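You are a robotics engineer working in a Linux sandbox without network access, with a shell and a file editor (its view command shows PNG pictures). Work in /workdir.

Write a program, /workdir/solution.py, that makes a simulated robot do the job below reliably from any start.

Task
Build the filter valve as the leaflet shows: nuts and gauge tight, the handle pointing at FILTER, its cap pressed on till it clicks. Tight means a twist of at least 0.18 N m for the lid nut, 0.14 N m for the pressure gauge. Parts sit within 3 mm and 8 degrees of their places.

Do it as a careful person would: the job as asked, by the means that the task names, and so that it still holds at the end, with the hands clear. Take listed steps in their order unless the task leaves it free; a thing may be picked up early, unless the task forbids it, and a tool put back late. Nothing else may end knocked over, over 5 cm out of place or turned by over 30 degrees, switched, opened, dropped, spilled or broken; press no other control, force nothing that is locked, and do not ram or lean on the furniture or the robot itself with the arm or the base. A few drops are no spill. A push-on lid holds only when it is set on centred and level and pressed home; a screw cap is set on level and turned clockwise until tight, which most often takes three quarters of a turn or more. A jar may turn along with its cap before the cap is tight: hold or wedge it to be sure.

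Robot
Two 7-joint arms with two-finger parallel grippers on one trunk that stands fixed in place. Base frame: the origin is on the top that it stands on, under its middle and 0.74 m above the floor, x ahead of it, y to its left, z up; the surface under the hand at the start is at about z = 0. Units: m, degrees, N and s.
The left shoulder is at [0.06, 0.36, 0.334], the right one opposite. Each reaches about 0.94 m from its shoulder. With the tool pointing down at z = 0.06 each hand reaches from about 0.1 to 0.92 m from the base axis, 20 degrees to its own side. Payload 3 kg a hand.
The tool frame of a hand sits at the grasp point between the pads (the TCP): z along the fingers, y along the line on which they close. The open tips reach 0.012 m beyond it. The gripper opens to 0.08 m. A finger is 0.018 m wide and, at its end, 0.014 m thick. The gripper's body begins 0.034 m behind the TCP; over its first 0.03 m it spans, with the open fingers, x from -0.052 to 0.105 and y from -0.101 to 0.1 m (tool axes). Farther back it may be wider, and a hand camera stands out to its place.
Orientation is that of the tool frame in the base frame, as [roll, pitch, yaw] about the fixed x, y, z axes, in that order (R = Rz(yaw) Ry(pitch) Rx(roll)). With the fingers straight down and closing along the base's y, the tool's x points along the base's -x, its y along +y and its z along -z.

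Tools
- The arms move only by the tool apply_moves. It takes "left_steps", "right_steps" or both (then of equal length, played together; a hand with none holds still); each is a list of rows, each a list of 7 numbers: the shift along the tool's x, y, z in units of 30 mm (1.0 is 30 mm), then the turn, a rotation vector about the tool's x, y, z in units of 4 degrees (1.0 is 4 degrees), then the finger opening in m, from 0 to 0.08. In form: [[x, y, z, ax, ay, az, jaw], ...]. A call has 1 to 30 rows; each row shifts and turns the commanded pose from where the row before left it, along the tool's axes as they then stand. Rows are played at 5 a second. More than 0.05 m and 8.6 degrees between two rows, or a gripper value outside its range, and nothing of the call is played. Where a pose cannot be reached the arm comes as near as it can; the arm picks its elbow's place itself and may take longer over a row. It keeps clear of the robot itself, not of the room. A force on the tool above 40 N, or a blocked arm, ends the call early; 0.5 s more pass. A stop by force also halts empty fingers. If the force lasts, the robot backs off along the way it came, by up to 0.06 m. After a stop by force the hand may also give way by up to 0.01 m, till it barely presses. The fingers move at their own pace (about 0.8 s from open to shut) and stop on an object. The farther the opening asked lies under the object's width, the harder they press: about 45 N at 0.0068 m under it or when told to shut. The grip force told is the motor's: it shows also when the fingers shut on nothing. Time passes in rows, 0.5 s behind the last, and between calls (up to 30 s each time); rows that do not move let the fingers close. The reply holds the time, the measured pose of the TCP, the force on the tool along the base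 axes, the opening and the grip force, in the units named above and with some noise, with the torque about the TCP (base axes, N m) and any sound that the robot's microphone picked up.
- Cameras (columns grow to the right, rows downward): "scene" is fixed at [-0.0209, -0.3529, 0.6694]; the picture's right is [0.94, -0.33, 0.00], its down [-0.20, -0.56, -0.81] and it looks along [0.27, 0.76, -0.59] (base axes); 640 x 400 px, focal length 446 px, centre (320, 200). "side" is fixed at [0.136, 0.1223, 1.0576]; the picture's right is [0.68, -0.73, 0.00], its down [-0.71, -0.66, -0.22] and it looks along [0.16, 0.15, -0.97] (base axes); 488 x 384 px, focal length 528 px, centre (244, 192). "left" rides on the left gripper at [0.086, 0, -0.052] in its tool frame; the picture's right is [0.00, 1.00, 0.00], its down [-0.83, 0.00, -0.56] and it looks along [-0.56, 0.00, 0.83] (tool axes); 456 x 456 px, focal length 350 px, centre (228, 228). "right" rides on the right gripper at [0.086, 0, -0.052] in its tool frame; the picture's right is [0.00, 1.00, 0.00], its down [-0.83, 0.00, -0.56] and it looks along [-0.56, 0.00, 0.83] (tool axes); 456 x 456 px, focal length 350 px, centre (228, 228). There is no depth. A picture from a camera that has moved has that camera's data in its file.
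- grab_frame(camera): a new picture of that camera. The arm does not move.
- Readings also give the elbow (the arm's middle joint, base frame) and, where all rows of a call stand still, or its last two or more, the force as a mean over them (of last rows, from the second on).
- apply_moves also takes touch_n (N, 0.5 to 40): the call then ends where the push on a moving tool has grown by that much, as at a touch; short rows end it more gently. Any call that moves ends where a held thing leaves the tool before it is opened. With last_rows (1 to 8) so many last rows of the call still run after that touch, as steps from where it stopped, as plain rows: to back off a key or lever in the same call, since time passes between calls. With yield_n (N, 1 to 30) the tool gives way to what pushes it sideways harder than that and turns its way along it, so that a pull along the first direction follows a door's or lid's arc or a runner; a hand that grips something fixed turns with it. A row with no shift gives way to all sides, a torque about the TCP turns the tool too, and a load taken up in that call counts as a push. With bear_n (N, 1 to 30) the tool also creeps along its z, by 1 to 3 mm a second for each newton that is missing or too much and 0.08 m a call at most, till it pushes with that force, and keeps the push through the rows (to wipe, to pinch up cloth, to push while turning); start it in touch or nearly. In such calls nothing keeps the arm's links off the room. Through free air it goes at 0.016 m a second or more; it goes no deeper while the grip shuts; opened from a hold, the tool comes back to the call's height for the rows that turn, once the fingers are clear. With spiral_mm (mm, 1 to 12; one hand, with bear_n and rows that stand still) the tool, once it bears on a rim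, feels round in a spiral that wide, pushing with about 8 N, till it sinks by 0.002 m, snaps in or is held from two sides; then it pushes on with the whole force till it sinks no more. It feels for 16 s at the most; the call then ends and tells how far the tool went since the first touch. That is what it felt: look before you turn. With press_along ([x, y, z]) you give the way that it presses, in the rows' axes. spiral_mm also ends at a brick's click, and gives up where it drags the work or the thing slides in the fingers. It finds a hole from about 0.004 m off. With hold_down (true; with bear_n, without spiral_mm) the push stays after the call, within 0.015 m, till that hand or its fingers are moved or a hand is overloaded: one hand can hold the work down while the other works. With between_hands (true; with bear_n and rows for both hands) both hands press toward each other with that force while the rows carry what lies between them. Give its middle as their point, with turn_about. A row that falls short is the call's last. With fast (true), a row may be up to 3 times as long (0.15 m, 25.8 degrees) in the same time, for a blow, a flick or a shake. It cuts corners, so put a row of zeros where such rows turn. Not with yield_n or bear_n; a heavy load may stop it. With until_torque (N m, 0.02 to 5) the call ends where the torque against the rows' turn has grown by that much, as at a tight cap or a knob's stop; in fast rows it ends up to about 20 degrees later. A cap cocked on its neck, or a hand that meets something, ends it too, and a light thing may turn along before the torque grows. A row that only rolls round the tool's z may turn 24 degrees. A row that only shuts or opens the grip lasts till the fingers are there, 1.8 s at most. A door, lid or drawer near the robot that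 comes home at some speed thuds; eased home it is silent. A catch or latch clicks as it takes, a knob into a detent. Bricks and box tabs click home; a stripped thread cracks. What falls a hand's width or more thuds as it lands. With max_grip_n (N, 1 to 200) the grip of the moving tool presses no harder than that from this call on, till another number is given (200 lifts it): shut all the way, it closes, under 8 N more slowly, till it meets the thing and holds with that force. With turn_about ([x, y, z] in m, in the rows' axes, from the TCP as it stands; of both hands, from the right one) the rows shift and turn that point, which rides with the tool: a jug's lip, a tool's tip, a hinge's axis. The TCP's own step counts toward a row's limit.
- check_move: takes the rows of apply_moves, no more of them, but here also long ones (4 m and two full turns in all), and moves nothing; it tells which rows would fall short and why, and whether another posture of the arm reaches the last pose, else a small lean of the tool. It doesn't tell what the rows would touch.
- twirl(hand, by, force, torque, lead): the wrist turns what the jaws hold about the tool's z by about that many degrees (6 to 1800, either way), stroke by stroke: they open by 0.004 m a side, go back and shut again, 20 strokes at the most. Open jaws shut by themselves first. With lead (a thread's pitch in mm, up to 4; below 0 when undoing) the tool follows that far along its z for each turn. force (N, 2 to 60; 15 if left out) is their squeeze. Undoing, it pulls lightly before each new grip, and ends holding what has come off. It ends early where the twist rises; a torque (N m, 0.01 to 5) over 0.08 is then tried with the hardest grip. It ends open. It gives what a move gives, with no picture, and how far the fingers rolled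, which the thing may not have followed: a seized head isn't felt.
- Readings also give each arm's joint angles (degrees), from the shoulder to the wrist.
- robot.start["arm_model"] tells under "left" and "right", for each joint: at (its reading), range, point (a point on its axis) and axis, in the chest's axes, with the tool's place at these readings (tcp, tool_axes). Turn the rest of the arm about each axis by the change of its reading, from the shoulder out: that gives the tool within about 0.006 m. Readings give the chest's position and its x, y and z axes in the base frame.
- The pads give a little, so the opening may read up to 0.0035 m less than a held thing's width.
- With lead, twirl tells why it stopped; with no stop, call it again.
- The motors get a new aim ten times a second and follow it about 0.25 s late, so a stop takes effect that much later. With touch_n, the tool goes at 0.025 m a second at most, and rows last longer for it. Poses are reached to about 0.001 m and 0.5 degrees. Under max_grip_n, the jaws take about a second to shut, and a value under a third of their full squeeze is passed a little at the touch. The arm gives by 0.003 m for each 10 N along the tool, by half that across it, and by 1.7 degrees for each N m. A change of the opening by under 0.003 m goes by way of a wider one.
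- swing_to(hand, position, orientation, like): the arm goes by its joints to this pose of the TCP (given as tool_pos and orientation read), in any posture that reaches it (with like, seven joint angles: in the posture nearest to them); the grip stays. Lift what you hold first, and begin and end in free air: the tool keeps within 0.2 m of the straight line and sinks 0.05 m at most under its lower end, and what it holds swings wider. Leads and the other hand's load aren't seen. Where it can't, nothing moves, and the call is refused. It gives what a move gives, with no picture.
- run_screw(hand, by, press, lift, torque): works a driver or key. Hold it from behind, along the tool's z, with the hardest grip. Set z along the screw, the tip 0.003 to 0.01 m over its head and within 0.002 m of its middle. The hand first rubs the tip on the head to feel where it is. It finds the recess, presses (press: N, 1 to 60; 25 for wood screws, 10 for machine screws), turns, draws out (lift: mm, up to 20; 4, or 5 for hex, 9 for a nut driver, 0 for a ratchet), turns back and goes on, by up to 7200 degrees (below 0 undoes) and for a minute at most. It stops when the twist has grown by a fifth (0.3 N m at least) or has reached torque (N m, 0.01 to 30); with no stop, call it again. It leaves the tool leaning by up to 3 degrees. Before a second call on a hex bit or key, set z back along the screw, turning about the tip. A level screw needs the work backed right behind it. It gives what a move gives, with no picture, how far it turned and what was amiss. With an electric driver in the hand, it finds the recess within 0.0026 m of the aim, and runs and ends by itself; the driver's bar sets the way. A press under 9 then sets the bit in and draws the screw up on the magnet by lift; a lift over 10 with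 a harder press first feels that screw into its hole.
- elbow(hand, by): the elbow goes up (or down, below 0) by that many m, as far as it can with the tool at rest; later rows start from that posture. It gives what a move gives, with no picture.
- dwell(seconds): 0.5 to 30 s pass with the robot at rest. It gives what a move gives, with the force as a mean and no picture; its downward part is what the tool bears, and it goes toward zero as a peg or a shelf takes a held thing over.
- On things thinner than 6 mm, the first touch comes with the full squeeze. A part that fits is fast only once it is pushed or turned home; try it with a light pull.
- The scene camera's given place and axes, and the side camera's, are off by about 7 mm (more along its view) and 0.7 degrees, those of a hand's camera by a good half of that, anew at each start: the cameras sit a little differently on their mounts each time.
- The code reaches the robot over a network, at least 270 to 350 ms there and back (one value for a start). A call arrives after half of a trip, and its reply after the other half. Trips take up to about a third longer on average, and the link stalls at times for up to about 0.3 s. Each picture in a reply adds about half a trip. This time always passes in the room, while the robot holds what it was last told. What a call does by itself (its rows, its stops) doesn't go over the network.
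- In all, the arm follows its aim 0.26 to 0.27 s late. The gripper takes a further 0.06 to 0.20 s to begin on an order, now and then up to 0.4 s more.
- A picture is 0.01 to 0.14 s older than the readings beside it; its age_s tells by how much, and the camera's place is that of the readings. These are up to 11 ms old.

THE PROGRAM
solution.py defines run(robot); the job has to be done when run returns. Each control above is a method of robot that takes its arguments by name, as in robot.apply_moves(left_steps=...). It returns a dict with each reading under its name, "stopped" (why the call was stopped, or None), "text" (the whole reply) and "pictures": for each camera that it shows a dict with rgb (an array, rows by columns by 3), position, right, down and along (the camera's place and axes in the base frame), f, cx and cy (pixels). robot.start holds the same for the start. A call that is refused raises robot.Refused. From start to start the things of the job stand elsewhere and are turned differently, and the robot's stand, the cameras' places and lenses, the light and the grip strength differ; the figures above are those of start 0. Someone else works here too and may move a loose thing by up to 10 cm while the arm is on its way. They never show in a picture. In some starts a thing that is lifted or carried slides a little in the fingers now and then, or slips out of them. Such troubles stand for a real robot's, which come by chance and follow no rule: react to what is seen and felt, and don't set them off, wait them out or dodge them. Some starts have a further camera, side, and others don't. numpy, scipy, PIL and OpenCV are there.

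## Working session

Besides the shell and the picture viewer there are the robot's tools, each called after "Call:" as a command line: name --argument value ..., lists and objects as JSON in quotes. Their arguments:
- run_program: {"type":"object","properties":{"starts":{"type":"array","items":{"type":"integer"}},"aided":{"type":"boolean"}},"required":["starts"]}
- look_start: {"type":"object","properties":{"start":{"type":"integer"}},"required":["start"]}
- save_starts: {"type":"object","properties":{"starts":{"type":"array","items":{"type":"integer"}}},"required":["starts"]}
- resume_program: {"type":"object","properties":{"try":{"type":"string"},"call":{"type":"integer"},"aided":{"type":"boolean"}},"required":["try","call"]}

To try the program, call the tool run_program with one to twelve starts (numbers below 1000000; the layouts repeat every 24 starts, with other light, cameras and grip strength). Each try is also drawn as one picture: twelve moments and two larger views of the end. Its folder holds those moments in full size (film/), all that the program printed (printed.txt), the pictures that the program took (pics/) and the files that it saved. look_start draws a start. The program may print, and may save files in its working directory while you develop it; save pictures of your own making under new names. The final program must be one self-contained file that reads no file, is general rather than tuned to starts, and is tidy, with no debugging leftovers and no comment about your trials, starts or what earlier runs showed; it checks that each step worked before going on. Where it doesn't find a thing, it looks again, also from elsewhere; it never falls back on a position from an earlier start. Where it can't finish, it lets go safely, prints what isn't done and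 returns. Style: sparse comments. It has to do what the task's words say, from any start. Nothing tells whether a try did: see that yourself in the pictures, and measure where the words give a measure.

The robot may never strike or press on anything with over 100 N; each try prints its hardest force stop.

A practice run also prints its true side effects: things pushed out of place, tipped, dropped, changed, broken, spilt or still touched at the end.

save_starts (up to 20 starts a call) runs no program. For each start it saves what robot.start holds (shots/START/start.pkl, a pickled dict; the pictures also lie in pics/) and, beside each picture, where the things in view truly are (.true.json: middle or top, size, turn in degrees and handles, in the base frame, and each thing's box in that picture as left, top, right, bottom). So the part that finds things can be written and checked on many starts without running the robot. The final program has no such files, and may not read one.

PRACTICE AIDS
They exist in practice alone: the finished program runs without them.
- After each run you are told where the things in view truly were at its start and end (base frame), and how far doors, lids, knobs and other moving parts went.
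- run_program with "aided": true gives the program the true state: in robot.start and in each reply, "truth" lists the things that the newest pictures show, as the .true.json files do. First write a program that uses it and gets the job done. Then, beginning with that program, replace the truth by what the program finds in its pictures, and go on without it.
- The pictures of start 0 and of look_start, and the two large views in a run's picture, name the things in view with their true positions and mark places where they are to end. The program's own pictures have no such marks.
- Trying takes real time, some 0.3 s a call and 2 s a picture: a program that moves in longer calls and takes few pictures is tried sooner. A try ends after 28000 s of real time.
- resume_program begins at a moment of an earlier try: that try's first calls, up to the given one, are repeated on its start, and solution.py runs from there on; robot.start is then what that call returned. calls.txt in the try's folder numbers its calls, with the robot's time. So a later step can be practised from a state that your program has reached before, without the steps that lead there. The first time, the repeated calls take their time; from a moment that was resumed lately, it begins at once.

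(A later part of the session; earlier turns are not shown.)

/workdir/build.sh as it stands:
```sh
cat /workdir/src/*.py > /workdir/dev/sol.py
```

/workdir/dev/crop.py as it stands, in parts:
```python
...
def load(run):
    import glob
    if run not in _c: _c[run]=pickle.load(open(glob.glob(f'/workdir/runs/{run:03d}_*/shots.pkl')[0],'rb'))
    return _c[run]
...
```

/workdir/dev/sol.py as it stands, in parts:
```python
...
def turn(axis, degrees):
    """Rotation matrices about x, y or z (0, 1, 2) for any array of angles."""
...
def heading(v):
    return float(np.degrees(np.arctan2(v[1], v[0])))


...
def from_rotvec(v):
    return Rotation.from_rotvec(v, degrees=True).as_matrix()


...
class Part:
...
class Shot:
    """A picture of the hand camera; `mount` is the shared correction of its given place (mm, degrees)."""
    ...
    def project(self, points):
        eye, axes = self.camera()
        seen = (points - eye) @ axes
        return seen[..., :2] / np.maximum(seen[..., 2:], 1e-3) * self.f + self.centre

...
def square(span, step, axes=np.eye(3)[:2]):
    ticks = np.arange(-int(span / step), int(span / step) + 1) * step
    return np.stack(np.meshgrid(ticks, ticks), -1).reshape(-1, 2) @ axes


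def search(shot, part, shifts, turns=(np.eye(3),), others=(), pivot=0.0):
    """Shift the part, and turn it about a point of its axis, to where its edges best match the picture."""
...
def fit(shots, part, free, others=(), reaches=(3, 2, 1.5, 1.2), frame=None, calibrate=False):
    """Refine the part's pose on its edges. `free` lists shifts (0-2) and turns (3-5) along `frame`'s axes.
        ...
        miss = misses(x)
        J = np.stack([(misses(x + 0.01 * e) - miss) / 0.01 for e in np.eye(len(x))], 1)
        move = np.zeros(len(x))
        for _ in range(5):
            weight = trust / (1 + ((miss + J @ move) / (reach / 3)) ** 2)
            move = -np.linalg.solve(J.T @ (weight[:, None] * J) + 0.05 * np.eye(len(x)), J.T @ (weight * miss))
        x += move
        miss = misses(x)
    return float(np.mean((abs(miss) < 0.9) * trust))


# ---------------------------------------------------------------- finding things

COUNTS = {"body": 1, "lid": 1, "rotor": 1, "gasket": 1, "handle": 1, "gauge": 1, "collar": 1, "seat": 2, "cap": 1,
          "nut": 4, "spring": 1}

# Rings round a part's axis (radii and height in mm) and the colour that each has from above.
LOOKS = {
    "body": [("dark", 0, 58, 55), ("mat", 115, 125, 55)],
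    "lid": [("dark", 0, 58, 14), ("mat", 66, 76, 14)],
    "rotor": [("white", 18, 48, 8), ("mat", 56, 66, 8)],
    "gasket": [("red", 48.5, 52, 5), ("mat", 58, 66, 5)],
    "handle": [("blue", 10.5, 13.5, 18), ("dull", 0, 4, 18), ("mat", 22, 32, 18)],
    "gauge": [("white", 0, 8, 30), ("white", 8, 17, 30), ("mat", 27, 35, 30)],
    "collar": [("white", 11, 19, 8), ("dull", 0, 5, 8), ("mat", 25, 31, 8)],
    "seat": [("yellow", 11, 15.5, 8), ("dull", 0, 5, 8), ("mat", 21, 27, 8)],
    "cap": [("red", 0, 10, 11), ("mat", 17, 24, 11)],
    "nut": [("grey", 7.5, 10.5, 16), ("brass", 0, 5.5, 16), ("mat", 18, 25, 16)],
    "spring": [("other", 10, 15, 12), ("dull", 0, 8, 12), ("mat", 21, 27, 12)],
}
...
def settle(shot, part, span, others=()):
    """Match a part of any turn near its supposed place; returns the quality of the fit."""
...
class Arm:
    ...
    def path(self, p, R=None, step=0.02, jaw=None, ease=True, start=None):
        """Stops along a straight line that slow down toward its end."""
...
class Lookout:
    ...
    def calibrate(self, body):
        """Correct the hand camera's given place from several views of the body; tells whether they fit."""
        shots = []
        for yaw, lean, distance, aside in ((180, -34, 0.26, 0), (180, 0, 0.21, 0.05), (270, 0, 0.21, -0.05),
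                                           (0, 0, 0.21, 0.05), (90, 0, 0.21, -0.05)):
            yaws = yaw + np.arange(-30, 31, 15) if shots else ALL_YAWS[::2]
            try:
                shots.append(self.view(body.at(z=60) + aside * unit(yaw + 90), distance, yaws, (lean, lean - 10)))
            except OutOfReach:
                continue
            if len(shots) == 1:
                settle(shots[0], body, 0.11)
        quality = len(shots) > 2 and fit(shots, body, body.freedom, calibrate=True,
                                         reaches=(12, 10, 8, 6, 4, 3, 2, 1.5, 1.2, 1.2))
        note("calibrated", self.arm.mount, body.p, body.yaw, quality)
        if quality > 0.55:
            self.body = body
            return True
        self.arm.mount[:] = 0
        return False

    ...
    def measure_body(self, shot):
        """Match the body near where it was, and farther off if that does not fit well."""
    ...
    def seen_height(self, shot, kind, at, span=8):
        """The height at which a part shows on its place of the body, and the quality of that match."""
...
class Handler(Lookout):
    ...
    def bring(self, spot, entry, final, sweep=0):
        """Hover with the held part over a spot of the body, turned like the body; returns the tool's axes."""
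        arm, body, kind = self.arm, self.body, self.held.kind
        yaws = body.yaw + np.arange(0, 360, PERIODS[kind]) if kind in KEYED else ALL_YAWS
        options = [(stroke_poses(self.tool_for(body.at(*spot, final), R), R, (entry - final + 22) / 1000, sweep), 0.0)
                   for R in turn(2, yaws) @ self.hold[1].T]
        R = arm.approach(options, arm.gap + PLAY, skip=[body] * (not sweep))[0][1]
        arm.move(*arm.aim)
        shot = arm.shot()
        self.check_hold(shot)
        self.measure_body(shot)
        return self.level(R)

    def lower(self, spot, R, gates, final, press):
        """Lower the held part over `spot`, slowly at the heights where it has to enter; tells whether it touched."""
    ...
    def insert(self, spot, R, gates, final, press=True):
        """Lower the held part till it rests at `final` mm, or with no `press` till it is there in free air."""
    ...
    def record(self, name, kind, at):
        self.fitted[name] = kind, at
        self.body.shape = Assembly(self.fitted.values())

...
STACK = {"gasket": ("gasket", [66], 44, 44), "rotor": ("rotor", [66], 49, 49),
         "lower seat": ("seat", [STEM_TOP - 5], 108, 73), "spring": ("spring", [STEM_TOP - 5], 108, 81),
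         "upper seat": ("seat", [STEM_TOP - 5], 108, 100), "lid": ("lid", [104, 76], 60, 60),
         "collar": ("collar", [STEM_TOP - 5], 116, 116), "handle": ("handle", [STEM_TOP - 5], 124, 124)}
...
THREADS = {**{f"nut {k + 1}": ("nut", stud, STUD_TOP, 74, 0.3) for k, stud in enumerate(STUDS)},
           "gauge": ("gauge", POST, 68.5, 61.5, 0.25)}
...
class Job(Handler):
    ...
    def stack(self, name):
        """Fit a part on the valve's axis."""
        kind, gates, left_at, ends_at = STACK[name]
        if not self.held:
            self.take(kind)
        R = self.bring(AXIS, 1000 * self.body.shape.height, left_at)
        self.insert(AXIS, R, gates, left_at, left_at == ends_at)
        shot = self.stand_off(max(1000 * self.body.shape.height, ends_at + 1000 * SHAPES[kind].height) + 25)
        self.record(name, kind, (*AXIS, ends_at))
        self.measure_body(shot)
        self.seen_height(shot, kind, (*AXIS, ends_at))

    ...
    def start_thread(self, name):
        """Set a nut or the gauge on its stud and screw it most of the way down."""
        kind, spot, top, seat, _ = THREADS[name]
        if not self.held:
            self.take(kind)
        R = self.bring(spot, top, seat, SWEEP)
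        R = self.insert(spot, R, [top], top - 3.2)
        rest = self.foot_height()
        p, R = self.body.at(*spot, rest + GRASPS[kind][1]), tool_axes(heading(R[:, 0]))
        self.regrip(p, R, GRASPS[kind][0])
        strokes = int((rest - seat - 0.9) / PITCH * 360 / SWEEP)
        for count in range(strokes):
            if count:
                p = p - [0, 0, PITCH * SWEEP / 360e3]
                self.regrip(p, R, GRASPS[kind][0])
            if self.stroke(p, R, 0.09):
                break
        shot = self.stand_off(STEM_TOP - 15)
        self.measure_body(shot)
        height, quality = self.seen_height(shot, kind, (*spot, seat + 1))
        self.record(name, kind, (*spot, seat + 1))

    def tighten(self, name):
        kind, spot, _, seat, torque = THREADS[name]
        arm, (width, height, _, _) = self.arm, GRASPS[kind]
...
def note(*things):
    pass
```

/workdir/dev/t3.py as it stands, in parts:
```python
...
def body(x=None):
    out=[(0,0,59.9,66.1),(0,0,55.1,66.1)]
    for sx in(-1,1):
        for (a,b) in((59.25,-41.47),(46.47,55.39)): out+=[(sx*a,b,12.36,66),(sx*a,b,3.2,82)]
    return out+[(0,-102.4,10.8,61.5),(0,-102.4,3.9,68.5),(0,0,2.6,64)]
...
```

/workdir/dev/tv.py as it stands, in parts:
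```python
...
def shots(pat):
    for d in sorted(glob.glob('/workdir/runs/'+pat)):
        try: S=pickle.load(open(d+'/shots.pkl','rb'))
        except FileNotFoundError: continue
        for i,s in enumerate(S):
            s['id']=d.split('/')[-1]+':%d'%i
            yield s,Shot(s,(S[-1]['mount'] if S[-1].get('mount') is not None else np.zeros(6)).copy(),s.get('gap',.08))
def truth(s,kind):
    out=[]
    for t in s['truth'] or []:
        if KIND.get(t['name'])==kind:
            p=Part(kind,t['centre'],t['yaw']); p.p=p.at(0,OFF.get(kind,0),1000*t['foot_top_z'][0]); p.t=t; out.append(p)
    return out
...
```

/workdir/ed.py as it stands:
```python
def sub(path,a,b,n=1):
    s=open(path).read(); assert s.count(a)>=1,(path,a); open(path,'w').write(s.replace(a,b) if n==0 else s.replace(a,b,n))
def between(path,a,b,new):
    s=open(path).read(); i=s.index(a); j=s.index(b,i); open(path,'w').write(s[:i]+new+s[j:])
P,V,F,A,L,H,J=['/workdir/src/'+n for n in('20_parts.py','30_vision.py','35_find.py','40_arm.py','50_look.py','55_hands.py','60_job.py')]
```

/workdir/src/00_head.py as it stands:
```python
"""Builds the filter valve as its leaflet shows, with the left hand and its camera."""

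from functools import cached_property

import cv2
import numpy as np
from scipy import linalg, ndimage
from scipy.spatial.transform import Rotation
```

View /workdir/pics/a.png

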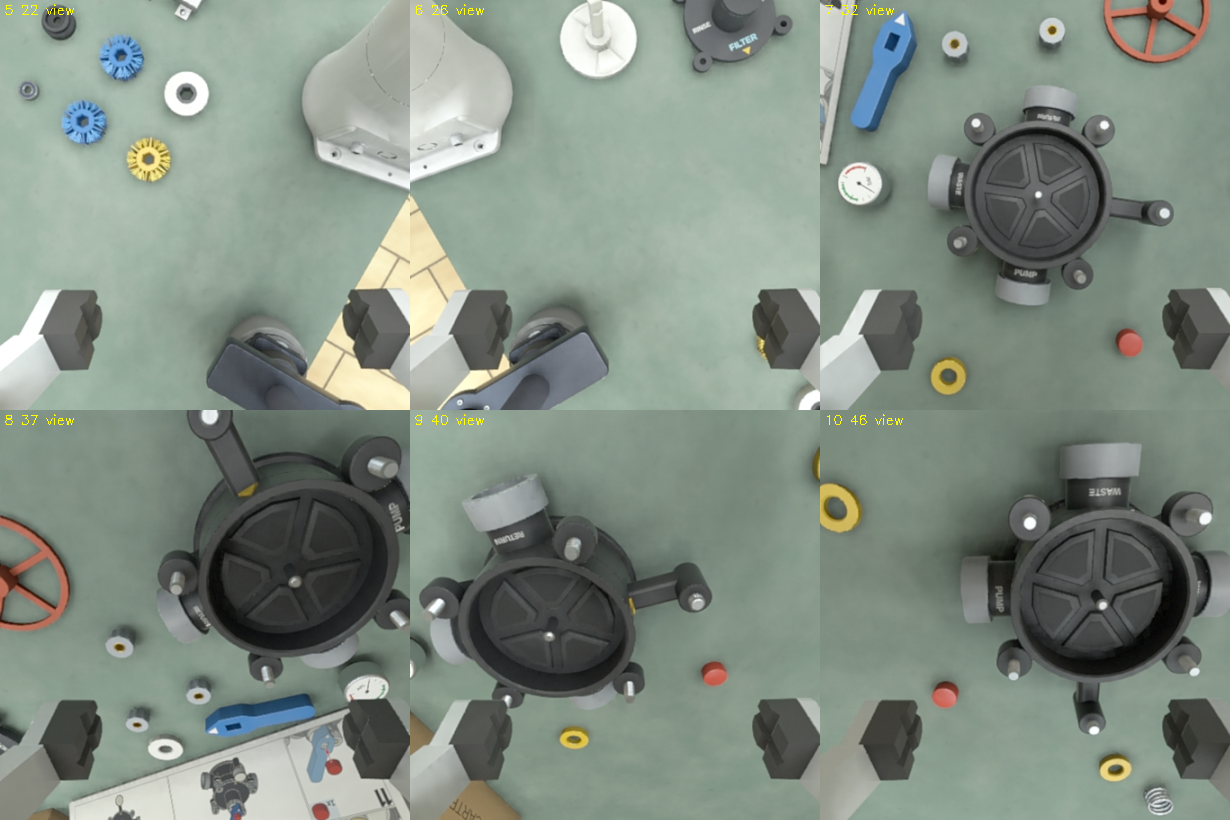

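```bash
cd /workdir; cat > /tmp/e.py <<'E'
import sys; sys.path.insert(0,'/workdir')
from ed import *
sub('/workdir/src/00_head.py','from scipy import linalg, ndimage','from scipy import linalg, ndimage, optimize')
sub(V,'''    return float(np.mean((abs(miss) < 0.9) * trust))
''','''    return float(np.mean((abs(miss) < 0.9) * trust))


def fit_mount(shots, body):
    """Find the camera's true place on the hand, and the body's pose, from several views of the body."""
    mount, p, R, points = shots[0].mount, body.p, body.R, body.shape.points[::6]

    def misses(x):
        body.p, body.R, mount[:] = p + [x[0] / 1000, x[1] / 1000, 0], turn(2, x[2]) @ R, x[3:]
        off = np.array([shot.project(body.p + points @ body.R.T) for shot in shots]) - goals
        return np.r_[off.ravel(), mount / [4, 4, 4, 0.4, 0.4, 0.4]]

    goals = []
    for shot in shots:
        seen = Part("body", p, heading(R[:, 0]))
        search(shot, seen, np.vstack([square(0.021, 0.0015) + [0, 0, z] for z in (0, -0.007, 0.007)]), turn(2, [-2, 0, 2]))
        fit([shot], seen, [0, 1, 2, 5], reaches=(4, 3, 2, 1.5))
        goals.append(shot.project(seen.p + points @ seen.R.T))
    misses(optimize.least_squares(misses, np.r_[0, 0, 0, mount], loss="soft_l1").x)
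    return fit(shots, body, body.freedom, calibrate=True, reaches=(4, 3, 2, 1.5, 1.2, 1.2))
''')
between(L,'        quality = len(shots) > 2 and fit(','        note("calibrated"','        quality = len(shots) > 2 and fit_mount(shots, body)\n')
sub(L,'if quality > 0.55:','if quality > 0.62:')
E
python /tmp/e.py; sh build.sh; cd dev; cat > t30.py <<'E'
from tv import *
import time
rng=np.random.default_rng(0)
for d in sorted(glob.glob('/workdir/runs/02[25]*')):
    S=pickle.load(open(d+'/shots.pkl','rb'))
    l=[l for l in open(d+'/log.txt') if 'calibrated' in l][0]; last=int(l.split()[0].split('/')[1])
    for k in range(4):
        e=rng.normal(size=6)*[3.5,3.5,4,.35,.35,.35]*(k>0); mount=np.zeros(6); sh=[]
        for s in S[7:last+1]:
            x=Shot(s,mount,.08); x.given=(x.given[0]+x.given[1]@e[:3]/1000,x.given[1]@from_rotvec(e[3:])); sh.append(x)
        t=truth(S[7],'body')[0]; b=Part('body',t.p+[.01,-.02,0],0); t0=time.time(); settle(sh[0],b,.11)
        q=fit_mount(sh,b); print(d[-11:],e.round(1),(mount+e).round(2),(b.p-t.p)[:2]*1000,round(b.yaw-t.yaw,1),round(q,3),'%.1fs'%(time.time()-t0))
E
python t30.py
```

```text
022_start14 [ 0. -0.  0.  0. -0.  0.] [0.35 1.51 2.82 0.06 0.08 0.23] [-0.3  -0.38] 0.0 0.766 1.4s
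022_start14 [ 4.6  3.3 -2.8 -0.4 -0.2  0. ] [0.37 1.46 2.82 0.06 0.07 0.24] [-0.3  -0.39] 0.0 0.765 1.1s
022_start14 [-8.1 -0.8 -5.  -0.3 -0.2 -0.1] [0.37 1.48 2.8  0.06 0.07 0.24] [-0.3  -0.39] 0.0 0.764 1.3s
022_start14 [ 1.4  3.6 -0.5  0.5 -0.2  0.1] [0.35 1.53 2.85 0.06 0.08 0.24] [-0.3  -0.39] 0.0 0.764 1.3s
/022_start2 [ 0.  0. -0. -0. -0.  0.] [-1.55 -0.9  -0.02 -0.59 -0.23 -0.22] [0.49 0.4 ] -0.1 0.813 1.2s
/022_start2 [-3.5 -0.7 -0.6  0.2  0.1  0.1] [-1.56 -0.9  -0.01 -0.59 -0.23 -0.22] [0.49 0.4 ] -0.1 0.811 1.2s
/022_start2 [-2.3 -0.5  3.1  0.5 -0.4  0.5] [-1.59 -0.94 -0.02 -0.59 -0.23 -0.22] [0.49 0.4 ] -0.1 0.812 1.2s
/022_start2 [ 4.7  2.7  1.1 -0.1  0.5  0.7] [-1.59 -0.83 -0.08 -0.59 -0.23 -0.23] [0.49 0.4 ] -0.1 0.813 1.1s
/022_start5 [ 0.  0.  0. -0. -0.  0.] [ 2.93 -0.29 -1.23 -0.22  0.02 -0.34] [0.49 0.23] 0.1 0.762 1.1s
/022_start5 [-4.5  1.4  1.7  0.2 -0.4 -0.2] [ 2.93 -0.26 -1.27 -0.22  0.01 -0.33] [0.49 0.23] 0.1 0.76 1.1s
/022_start5 [-1.5 -4.1  7.  -0.2  0.1 -0.1] [ 2.95 -0.26 -1.2  -0.23  0.02 -0.33] [0.49 0.22] 0.1 0.761 1.1s
/022_start5 [ 5.5  4.6  2.5 -0.8  0.   0.2] [ 2.93 -0.22 -1.29 -0.22  0.02 -0.33] [0.49 0.22] 0.1 0.759 1.1s
/022_start8 [ 0. -0.  0. -0. -0.  0.] [-2.39 -1.34 -5.21  0.16  0.04  0.03] [-0.36 -0.68] -0.5 0.788 1.0s
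/022_start8 [ 0.2  7.   0.8 -0.2 -0.1 -0.4] [-2.35 -1.33 -5.24  0.16  0.04  0.03] [-0.36 -0.68] -0.5 0.786 1.2s
/022_start8 [-4.5  2.2  2.3  0.5 -0.3  0.6] [-2.46 -1.41 -5.19  0.16  0.04  0.02] [-0.36 -0.68] -0.5 0.787 1.2s
/022_start8 [-1.   5.5 -1.7 -0.3  0.1  0.4] [-2.43 -1.31 -5.24  0.16  0.04  0.03] [-0.36 -0.68] -0.5 0.789 1.2s
025_start21 [ 0. -0. -0. -0.  0.  0.] [-5.21  5.82 -1.49  0.41 -0.15  0.28] [-0.34  0.26] 0.2 0.746 1.1s
025_start21 [-0.6 -3.8  3.5 -0.4 -0.2  0.2] [-5.2   5.89 -1.39  0.41 -0.16  0.28] [-0.34  0.26] 0.2 0.748 1.0s
025_start21 [-7.9  1.4 -2.3  0.  -0.   0.1] [-5.2   5.82 -1.49  0.41 -0.16  0.28] [-0.34  0.26] 0.2 0.749 1.0s
025_start21 [ 2.4 -2.7  5.7  0.3  0.3  0.4] [-5.12  5.85 -1.56  0.41 -0.15  0.28] [-0.34  0.26] 0.2 0.748 1.0s
/025_start4 [ 0.  0.  0. -0. -0. -0.] [ 0.95 -0.01  6.15 -0.21 -0.03 -0.21] [-0.62 -0.01] 0.0 0.809 1.3s
/025_start4 [-5.   0.9 -2.3 -0.4 -0.4  0.1] [ 1.   -0.08  6.1  -0.22 -0.03 -0.21] [-0.62 -0.01] 0.0 0.81 1.2s
/025_start4 [ 1.3  4.6 -0.1  0.4  0.5  0.4] [ 0.86  0.03  6.17 -0.21 -0.03 -0.21] [-0.62 -0.  ] 0.0 0.808 1.3s
/025_start4 [-8.3  4.3  1.4  0.1  0.1  0.1] [ 0.93 -0.02  6.18 -0.21 -0.03 -0.21] [-0.62 -0.  ] 0.0 0.81 1.4s
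```

```bash
cd /workdir; cat > /tmp/e.py <<'E'
import sys; sys.path.insert(0,'/workdir')
from ed import *
sub(J,'''        kind, gates, left_at, ends_at = STACK[name]
''','''        kind, gates, left_at, ends_at = STACK[name]
        if name in self.fitted:
            return
''')
sub(J,'''        kind, spot, top, seat, _ = THREADS[name]
        if not self.held:''','''        kind, spot, top, seat, _ = THREADS[name]
        if name in self.fitted:
            return
        if not self.held:''')
sub(J,'''        self.measure_body(shot)
        height, quality = self.seen_height(shot, kind, (*spot, seat + 1))
        self.record(name, kind, (*spot, seat + 1))
''','''        self.record(name, kind, (*spot, seat + 1))
        self.measure_body(shot)
        height, quality = self.seen_height(shot, kind, (*spot, seat + 1))
''')
E
python /tmp/e.py; sh build.sh
```

```text
(no output)
```

Call:
run_program --starts '[21,28,45,52]' --aided true

```text
start 21: the program ran to its end; ended at 775 s after 400 calls; force stops 2, the hardest at 42 N; side effects: valve nut is still touched; picture: runs/026_start21/film.png
truly, at the start (base frame, m): filter valve body middle [0.348, 0.678, 0.041], turned -89.0 degrees; spider gasket middle [0.269, 0.472, 0.009], turned -74.0 degrees; valve rotor middle [0.258, 0.324, 0.05], turned -97.0 degrees; spring seat middle [0.14, 0.631, 0.004], turned 96.0 degrees; spring seat middle [0.413, 0.87, 0.004], turned -56.0 degrees; valve spring middle [0.093, 0.577, 0.01], turned 67.0 degrees; valve lid middle [0.424, 0.265, 0.028], turned -5.0 degrees; thrust collar middle [0.528, 0.458, 0.004], turned 3.0 degrees; valve handle middle [0.524, 0.582, 0.009], turned -13.0 degrees; lid nut middle [0.369, 0.518, 0.008], turned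 -106.0 degrees; lid nut middle [0.419, 0.38, 0.008], turned 145.0 degrees; lid nut middle [0.46, 0.547, 0.008], turned -176.0 degrees; lid nut middle [0.465, 0.465, 0.008], turned -96.0 degrees; stem cap middle [0.241, 0.806, 0.006], turned -102.0 degrees; pressure gauge middle [0.52, 0.695, 0.015], turned -63.0 degrees; carton of backwash hose middle [0.655, 0.05, 0.04], turned -92.0 degrees
truly, at the end (base frame, m): filter valve body middle [0.426, 0.188, 0.041], turned 115.0 degrees; spider gasket middle [0.418, 0.184, 0.053], turned 42.0 degrees; valve rotor middle [0.417, 0.183, 0.1], turned -67.0 degrees; spring seat middle [0.417, 0.183, 0.104], turned 68.0 degrees; spring seat middle [0.417, 0.183, 0.077], turned 163.0 degrees; valve spring middle [0.418, 0.181, 0.091], turned 19.0 degrees; valve lid middle [0.414, 0.181, 0.088], turned 115.0 degrees; thrust collar middle [0.51, 0.124, 0.004], turned -177.0 degrees; valve handle middle [0.548, 0.575, 0.009], turned 14.0 degrees; lid nut middle [0.43, 0.255, 0.087], turned 16.0 degrees; lid nut middle [0.378, 0.337, 0.008], turned 91.0 degrees; lid nut middle [0.341, 0.201, 0.008], turned 58.0 degrees; lid nut middle [0.348, 0.241, 0.008], turned 123.0 degrees; stem cap middle [0.241, 0.806, 0.006], turned -102.0 degrees; pressure gauge middle [0.52, 0.695, 0.015], turned -63.0 degrees; carton of backwash hose middle [0.655, 0.05, 0.04], turned -92.0 degrees

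start 28: the program ran to its end; ended at 1058 s after 624 calls; force stops 0; side effects: valve nut is still touched; picture: runs/026_start28/film.png
truly, at the start (base frame, m): filter valve body middle [0.321, 0.62, 0.041], turned -90.0 degrees; spider gasket middle [0.223, 0.435, 0.009], turned -65.0 degrees; valve rotor middle [0.141, 0.167, 0.05], turned -65.0 degrees; spring seat middle [0.11, 0.635, 0.004], turned 134.0 degrees; spring seat middle [0.08, 0.506, 0.004], turned 60.0 degrees; valve spring middle [0.472, 0.532, 0.01], turned 173.0 degrees; valve lid middle [0.388, 0.237, 0.028], turned -11.0 degrees; thrust collar middle [0.253, 0.244, 0.004], turned 0.0 degrees; valve handle middle [0.446, 0.437, 0.009], turned 177.0 degrees; lid nut middle [0.329, 0.422, 0.008], turned -84.0 degrees; lid nut middle [0.326, 0.347, 0.008], turned -64.0 degrees; lid nut middle [0.326, 0.489, 0.008], turned 5.0 degrees; lid nut middle [0.381, 0.413, 0.008], turned -102.0 degrees; stem cap middle [0.164, 0.567, 0.006], turned -99.0 degrees; pressure gauge middle [0.404, 0.761, 0.015], turned 16.0 degrees; carton of backwash hose middle [0.605, 0.0, 0.04], turned -92.0 degrees
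truly, at the end (base frame, m): filter valve body middle [0.323, 0.617, 0.041], turned -93.0 degrees; spider gasket middle [0.332, 0.617, 0.053], turned 52.0 degrees; valve rotor middle [0.332, 0.616, 0.099], turned -92.0 degrees; spring seat middle [0.333, 0.617, 0.077], turned -107.0 degrees; spring seat middle [0.333, 0.617, 0.104], turned -141.0 degrees; valve spring middle [0.334, 0.615, 0.09], turned 162.0 degrees; valve lid middle [0.336, 0.617, 0.088], turned -92.0 degrees; thrust collar middle [0.253, 0.244, 0.004], turned 0.0 degrees; valve handle middle [0.446, 0.437, 0.009], turned 177.0 degrees; lid nut middle [0.294, 0.678, 0.083], turned -158.0 degrees; lid nut middle [0.299, 0.283, 0.079], turned 33.0 degrees; lid nut middle [0.289, 0.56, 0.084], turned -11.0 degrees; lid nut middle [0.39, 0.661, 0.083], turned -46.0 degrees; stem cap middle [0.164, 0.567, 0.006], turned -99.0 degrees; pressure gauge middle [0.404, 0.761, 0.015], turned 16.0 degrees; filter valve leaflet middle [0.614, 0.45, 0.133], turned -90.0 degrees

start 45: the program ran to its end; ended at 1955 s after 1006 calls; force stops 0; side effects: none; picture: runs/026_start45/film.png
truly, at the start (base frame, m): filter valve body middle [0.348, 0.678, 0.041], turned -89.0 degrees; spider gasket middle [0.269, 0.472, 0.009], turned -74.0 degrees; valve rotor middle [0.258, 0.324, 0.05], turned -97.0 degrees; spring seat middle [0.14, 0.631, 0.004], turned 96.0 degrees; spring seat middle [0.413, 0.87, 0.004], turned -56.0 degrees; valve spring middle [0.093, 0.577, 0.01], turned 67.0 degrees; valve lid middle [0.424, 0.265, 0.028], turned -5.0 degrees; thrust collar middle [0.528, 0.458, 0.004], turned 3.0 degrees; valve handle middle [0.524, 0.582, 0.009], turned -13.0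 degrees; lid nut middle [0.369, 0.518, 0.008], turned -106.0 degrees; lid nut middle [0.419, 0.38, 0.008], turned 145.0 degrees; lid nut middle [0.46, 0.547, 0.008], turned -176.0 degrees; lid nut middle [0.465, 0.465, 0.008], turned -96.0 degrees; stem cap middle [0.241, 0.806, 0.006], turned -102.0 degrees; pressure gauge middle [0.52, 0.695, 0.015], turned -63.0 degrees; carton of backwash hose middle [0.655, 0.05, 0.04], turned -92.0 degrees
truly, at the end (base frame, m): filter valve body middle [0.349, 0.08, 0.041], turned 144.0 degrees; spider gasket middle [0.344, 0.073, 0.053], turned -72.0 degrees; valve rotor middle [0.343, 0.073, 0.099], turned -36.0 degrees; spring seat middle [0.344, 0.073, 0.104], turned 88.0 degrees; spring seat middle [0.343, 0.073, 0.077], turned -174.0 degrees; valve spring middle [0.346, 0.073, 0.09], turned 4.0 degrees; valve lid middle [0.341, 0.069, 0.088], turned 144.0 degrees; thrust collar middle [0.344, 0.072, 0.12], turned 1.0 degrees; valve handle middle [0.328, 0.051, 0.133], turned 145.0 degrees; lid nut middle [0.32, 0.14, 0.082], turned 149.0 degrees; lid nut middle [0.274, 0.055, 0.082], turned 43.0 degrees; lid nut middle [0.415, 0.071, 0.082], turned -68.0 degrees; lid nut middle [0.348, 0.0, 0.082], turned -53.0 degrees; stem cap middle [0.343, 0.073, 0.149], turned 125.0 degrees; pressure gauge middle [0.403, 0.155, 0.077], turned -155.0 degrees; blue brush ring middle [0.36, -0.15, 0.009], turned -57.0 degrees

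start 52: the program ran to its end; ended at 1082 s after 565 calls; force stops 0; side effects: none; picture: runs/026_start52/film.png
truly, at the start (base frame, m): filter valve body middle [0.321, 0.62, 0.041], turned -90.0 degrees; spider gasket middle [0.223, 0.435, 0.009], turned -65.0 degrees; valve rotor middle [0.141, 0.167, 0.05], turned -65.0 degrees; spring seat middle [0.11, 0.635, 0.004], turned 134.0 degrees; spring seat middle [0.08, 0.506, 0.004], turned 60.0 degrees; valve spring middle [0.472, 0.532, 0.01], turned 173.0 degrees; valve lid middle [0.388, 0.237, 0.028], turned -11.0 degrees; thrust collar middle [0.253, 0.244, 0.004], turned 0.0 degrees; valve handle middle [0.446, 0.437, 0.009], turned 177.0 degrees; lid nut middle [0.329, 0.422, 0.008], turned -84.0 degrees; lid nut middle [0.326, 0.347, 0.008], turned -64.0 degrees; lid nut middle [0.326, 0.489, 0.008], turned 5.0 degrees; lid nut middle [0.381, 0.413, 0.008], turned -102.0 degrees; stem cap middle [0.164, 0.567, 0.006], turned -99.0 degrees; pressure gauge middle [0.404, 0.761, 0.015], turned 16.0 degrees; carton of backwash hose middle [0.605, 0.0, 0.04], turned -92.0 degrees
truly, at the end (base frame, m): filter valve body middle [0.32, 0.619, 0.041], turned -90.0 degrees; spider gasket middle [0.329, 0.62, 0.053], turned 126.0 degrees; valve rotor middle [0.329, 0.619, 0.099], turned -90.0 degrees; spring seat middle [0.329, 0.619, 0.077], turned -175.0 degrees; spring seat middle [0.329, 0.619, 0.104], turned -104.0 degrees; valve spring middle [0.329, 0.619, 0.09], turned 165.0 degrees; valve lid middle [0.334, 0.62, 0.088], turned -90.0 degrees; thrust collar middle [0.253, 0.244, 0.004], turned 0.0 degrees; valve handle middle [0.446, 0.437, 0.009], turned 177.0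 degrees; lid nut middle [0.288, 0.679, 0.083], turned -131.0 degrees; lid nut middle [0.384, 0.573, 0.083], turned 24.0 degrees; lid nut middle [0.288, 0.561, 0.083], turned -114.0 degrees; lid nut middle [0.385, 0.665, 0.083], turned -72.0 degrees; stem cap middle [0.164, 0.567, 0.006], turned -99.0 degrees; pressure gauge middle [0.404, 0.761, 0.015], turned 16.0 degrees; filter valve leaflet middle [0.614, 0.45, 0.133], turned -90.0 degrees
```

```bash
cd /workdir; grep -v '  down' runs/026_start45/log.txt | awk '/===== 7/{f=1} f' | sed 's/TRUE body\(.*|\).*\(lid \[.*\)/TRUE\1 \2/' | grep -v 'stroke.*None' | cut -c1-260 | head -190
```

```text
#228/35 ===== 7 lid 399.9
#233/36 located lid [0.424 0.261 0] -5.4 0.713 moved [-0.104 0.154] -0.0129 tilt 0
#236/36 gripped 50.8 [29.7] [-0.2 -0.9 0.5]
#237/37 hold lid [0.379 0.171 55.1] seen [0.253 -0.0842 -0.783] [-0 -0.1 0] 0.658
#243/38 slid lid [-0.0627 -0.011 0.168] [-0 -0 2.5] 0.676 0.658
#243/38 body [-0.0306 0.0966] -0.0503 0.733
#254/39 body [0.325 -0.186] -0.138 0.581
#254/39 seen lid at 60.0 for 60.0 -0.189 0.558
#254/39 TRUE [356.5 678.2] -89.0 | lid [-1.0 1.0] z60-116 y0 t0;
#254/39 ===== 8 placing the body 448.2
#254/39 TRUE [356.5 678.2] -89.0 | lid [-1.0 1.0] z60-116 y0 t0;
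#254/39 ===== 9 nut 1 448.2
#259/40 located nut [0.369 0.518 0] 0 0.615 moved [0.214 1.3] 0 tilt 0
#262/40 gripped 24.8 [30.2] [0.1 -0.4 0.5]
#263/41 hold nut [0.463 -0.0157 14.9] seen [-0.876 -0.186 0.185] [0 0.3 0] 0.579
#269/42 slid nut [-0.0431 0.0645 0.12] [0 0.2 0] 0.697 0.579
#269/42 body [0.124 -0.0167] -0.117 0.522
#301/43 body [0.431 -0.143] -0.0887 0.467
#301/43 seen nut at 75.2 for 75.0 0 0.581
#301/43 TRUE [356.5 678.2] -89.0 | lid [0 1.0] z60-116 y0 t0; nut [59.0 -42.0] z75-91 y26 t0;
#301/43 ===== 10 nut 2 550.5
#307/44 located nut [0.46 0.547 0] 0 0.55 moved [-0.253 1.3] 0 tilt 0
#310/44 gripped 24.6 [29.6] [-0.7 0.3 0.7]
#311/45 hold nut [0.263 -0.0157 15.0] seen [-0.308 -0.147 -0.00742] [-0 0.3 0] 0.482
#320/46 slid nut [-0.461 0.0236 0.313] [0 0.2 0] 0.631 0.482
#320/46 body [-0.715 -1.0] -0.0522 0.458
#354/47 body [-1.2 -1.1] -1.3 0.508
#354/47 seen nut at 75.0 for 75.0 0 0.668
#354/47 TRUE [355.5 677.0] -90.0 | lid [-0 1.0] z60-116 y-1 t0; nut [59.0 -41.0] z75-91 y26 t0; nut [-59.0 -40.0] z75-91 y66 t0;
#354/47 ===== 11 nut 3 669.8
#360/48 located nut [0.465 0.465 0] 0 0.693 moved [-0.541 0.541] 0 tilt 0
#363/48 gripped 0 [20.8] [0.3 -0.4 0.1]
#363/48 TROUBLE start_thread nut 3 the fingers did not close on the nut as they should
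#371/49 located nut [0.466 0.462 0] 0 0 moved [1.0 -3.0] 0 tilt 0
#374/50 looked for nut [([0.419, 0.379], np.float64(0.71)), ([0.397, 0.519], np.float64(0.65))]
#374/50 TROUBLE start_thread nut 3 the nut had been moved
#381/51 located nut [0.397 0.52 0] 0 0.53 moved [-0.0458 0.603] 0 tilt 0
#384/51 gripped 24.6 [30.0] [-0.6 -0.3 -0.3]
#385/52 hold nut [0.979 -0.0157 14.3] seen [-1.5 -0.12 0.346] [0 0 0] 0.572
#395/53 slid nut [0.814 -0.0282 -0.34] [0 0.8 0] 0.643 0.572
#395/53 body [-0.512 0.558] -0.633 0.563
#430/54 body [-0.174 -0.196] -0.312 0.528
#430/54 seen nut at 74.7 for 75.0 0 0.582
#430/54 TRUE [355.5 676.8] -91.0 | lid [-0 -0] z60-116 y-1 t0; nut [59.0 -41.0] z75-91 y26 t0; nut [-59.0 -41.0] z75-91 y66 t0; nut [-45.0 56.0] z75-91 y-5 t0;
#430/54 ===== 12 nut 4 831.8
#435/55 located nut [0.419 0.38 0] 0 0.608 moved [-0.266 1.2] 0 tilt 0
#438/55 gripped 24.9 [29.6] [0.1 0.4 -0.7]
#439/56 hold nut [0.0836 -0.0157 15.0] seen [0.0852 -0.129 -0.385] [0 0.4 0] 0.593
#450/57 slid nut [-0.622 0.0138 0.337] [-0 -0.3 -0] 0.683 0.593
#450/57 body [-0.355 0.37] 0.0282 0.512
#480/58 body [0.289 0.894] -1.2 0.517
#480/58 seen nut at 75.2 for 75.0 0 0.643
#480/58 TRUE [355.5 676.5] -93.0 | lid [-1.0 -0] z60-116 y0 t0; nut [59.0 -41.0] z75-91 y27 t0; nut [46.0 55.0] z75-91 y14 t0; nut [-59.0 -42.0] z75-91 y67 t0; nut [-47.0 54.0] z75-91 y-4 t0;
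#480/58 ===== 13 tightening nut 4 944.7
#485/59 body [0.59 -1.1] 0.168 0.465
#488/59 gripped the body 50.1 goal [0.344 0.072 0.04] -45.0
#489/59 lifted [-0.5 0 -11.3] [-0.01 0.01 0]
#493/59 put down 0.502
#497/60 body [0.899 -0.399] -0.204 0.517
#500/60 refused swing_to it found no way there; nothing moved
#501/60 refused swing_to it found no way there; nothing moved
#502/60 refused swing_to it found no way there; nothing moved
#502/60 refused swing_to it found no way there; nothing moved
#503/60 refused swing_to it found no way there; nothing moved
#504/60 refused swing_to it found no way there; nothing moved
#504/60 refused swing_to it found no way there; nothing moved
#505/60 refused swing_to it found no way there; nothing moved
#505/60 refused swing_to it found no way there; nothing moved
#506/60 refused swing_to it found no way there; nothing moved
#506/60 refused swing_to it found no way there; nothing moved
#507/60 refused swing_to it found no way there; nothing moved
#507/60 refused swing_to it found no way there; nothing moved
#508/60 refused swing_to it found no way there; nothing moved
#508/60 refused swing_to it found no way there; nothing moved
#508/60 refused swing_to it found no way there; nothing moved
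#508/60 refused swing_to it found no way there; nothing moved
#508/60 refused swing_to it found no way there; nothing moved
#508/60 refused swing_to it found no way there; nothing moved
#509/60    >> the left forearm leant on something, up to 17 N 
#509/60    >> stops so far 1
#509/60 TROUBLE tighten nut 4 the arm was stopped on its way
#510/60    >> the left forearm leant on something, up to 22 N 
#510/60    >> stops so far 1
#511/60    >> the left forearm leant on something, up to 19 N 
#511/60    >> stops so far 1
#512/60    >> the left forearm leant on something, up to 36 N 
#512/60    >> stops so far 2
#513/60    >> stops so far 2
#514/60    >> the right forearm leant on something, up to 12 N 
#514/60    >> stops so far 3
#514/60 TROUBLE tighten nut 4 the arm was stopped on its way
#515/60    >> the left forearm leant on something, up to 5 N 
#515/60    >> stops so far 3
#516/60    >> the left forearm leant on something, up to 5 N 
#516/60    >> stops so far 3
#517/60    >> the left forearm leant on something, up to 8 N 
#517/60    >> stops so far 4
#518/60    >> stops so far 4
#519/60    >> stops so far 5
#519/60 TROUBLE tighten nut 4 the arm was stopped on its way
#520/60    >> stops so far 5
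#521/60    >> stops so far 5
#522/60    >> stops so far 6
#523/60    >> stops so far 6
#524/60    >> stops so far 6
#525/60    >> stops so far 6
#526/60    >> stops so far 6
#527/60    >> stops so far 6
#528/60    >> stops so far 6
#529/60    >> stops so far 6
#530/60    >> stops so far 6
#531/60    >> stops so far 6
#532/60    >> stops so far 6
#532/60 refused swing_to it found no way there; nothing moved
#532/60 refused swing_to it found no way there; nothing moved
#532/60 refused swing_to it found no way there; nothing moved
#533/60    >> stops so far 6
#533/60 refused swing_to it found no way there; nothing moved
#534/60    >> stops so far 6
#534/60 refused swing_to it found no way there; nothing moved
#534/60 refused swing_to it found no way there; nothing moved
#534/60 refused swing_to it found no way there; nothing moved
#535/60    >> stops so far 6
#536/60    >> stops so far 6
#537/60    >> stops so far 6
#539/60    >> stops so far 6
#540/60    >> stops so far 6
#541/60    >> stops so far 6
#542/60    >> stops so far 6
#542/60 steadied 21.9 [0.4 -0.1 0] [77.1 23.4 -10.7 160.8 11.0 -26.3 12.7]
#543/60    >> stops so far 6
#544/60    >> stops so far 6
#545/60    >> stops so far 6
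#547/60    >> stops so far 6
#548/61 body [-1.4 -1.5] 0.282 0.437
#549/61    >> stops so far 6
#550/61    >> stops so far 6
#551/61    >> stops so far 6
#552/61    >> stops so far 6
#553/61    >> stops so far 6
#554/61    >> stops so far 6
#555/61    >> stops so far 6
#556/61    >> stops so far 6
#557/61    >> stops so far 6
#558/61    >> stops so far 6
#559/61    >> stops so far 6
#560/61    >> stops so far 6
#560/61   stroke 85.5 [0.7 -0.2 0.4] [0.03 -0.11 -0.02] 24.8 stopped in row 6 (left hand): the torque grew by the amount asked; the commanded pose is now the measured one
#561/61    >> stops so far 6
#562/61    >> stops so far 6
#562/61   tighten 4 3.7 [1.5 -1.8 0.4] [0 -0.06 0.02] 24.9 [30.1]
#563/61    >> stops so far 6
#563/61   tighten 8 7.9 [0.5 0.3 -0.3] [0.02 -0.05 0.04] 24.9 [30.0]
#564/61    >> stops so far 6
#564/61   tighten 12 11.7 [0.6 -0.4 -1.0] [0.04 0.07 0.13] 24.9 [30.3]
#565/61    >> stops so far 6
#565/61   tighten 16 15.6 [0.7 0.1 -0.3] [0.09 0.01 0.19] 24.9 [29.8]
#566/61    >> stops so far 6
#566/61   tighten 20 19.6 [-0.1 -1.6 -0.5] [-0.16 -0.06 0.09] 24.9 [30.0]
#567/61    >> stops so far 6
#567/61   tighten 24 23.7 [1.0 -0.6 -0.4] [-0.03 0.01 0.2] 24.9 [29.8]
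#568/61    >> stops so far 6
#568/61   tighten 28 27.8 [-0.7 0.3 -0.2] [-0.01 -0.07 -0.01] 24.8 [30.1]
#569/61    >> stops so far 6
#569/61   tighten 32 31.8 [-0.5 0.5 1.4] [0.03 -0.06 0.05] 24.4 [30.2]
#570/61    >> stops so far 6
#570/61   tighten 36 35.8 [-0.2 0.2 0.3] [-0.12 -0.07 0] 24.1 [29.7]
#571/61    >> stops so far 6
#571/61   tighten 40 39.8 [0.4 -1.0 0.6] [0.11 0.09 0.06] 23.9 [30.4]
#572/61    >> stops so far 6
#572/61   tighten 44 43.5 [-1.5 0.8 1.9] [-0.01 0.03 0.19] 23.9 [30.1]
#573/61    >> stops so far 6
#573/61   tighten 48 47.5 [1.4 -3.4 0.1] [0.02 0.03 0.24] 23.9 [29.6]
#574/61    >> stops so far 6
#574/61   tighten 52 51.3 [2.3 0 0.3] [0.06 -0.09 0.2] 23.9 [30.2]
#575/61    >> stops so far 6
#575/61   tighten 56 55.4 [2.0 -2.6 0.9] [-0.11 0.03 0.31] 23.9 [29.8]
#576/61    >> stops so far 6
#576/61   tighten 60 59.5 [1.4 -2.7 -0.8] [-0.07 0.07 0.21] 24.3 [29.8]
#577/61    >> stops so far 6
#578/61    >> stops so far 6
#579/61    >> stops so far 6
#580/62 body [0.557 1.4] -0.485 0.502
#580/62 seen nut at 74.1 for 74.0 0 0.514
#580/62 TRUE [341.7 71.7] -45.0 | lid [1.0 0] z60-116 y-1 t0; nut [59.0 -41.0] z75-91 y26 t0; nut [47.0 56.0] z74-90 y-102 t0; nut [-59.0 -41.0] z75-91 y66 t0; nut [-46.0 56.0] z75-91 y-5 t0;
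#580/62 ===== 14 tightening nut 3 1179.0
#581/62    >> stops so far 6
#582/62    >> stops so far 6
#584/62    >> stops so far 6
#585/63 body [1.0 -0.939] -0.216 0.449
```

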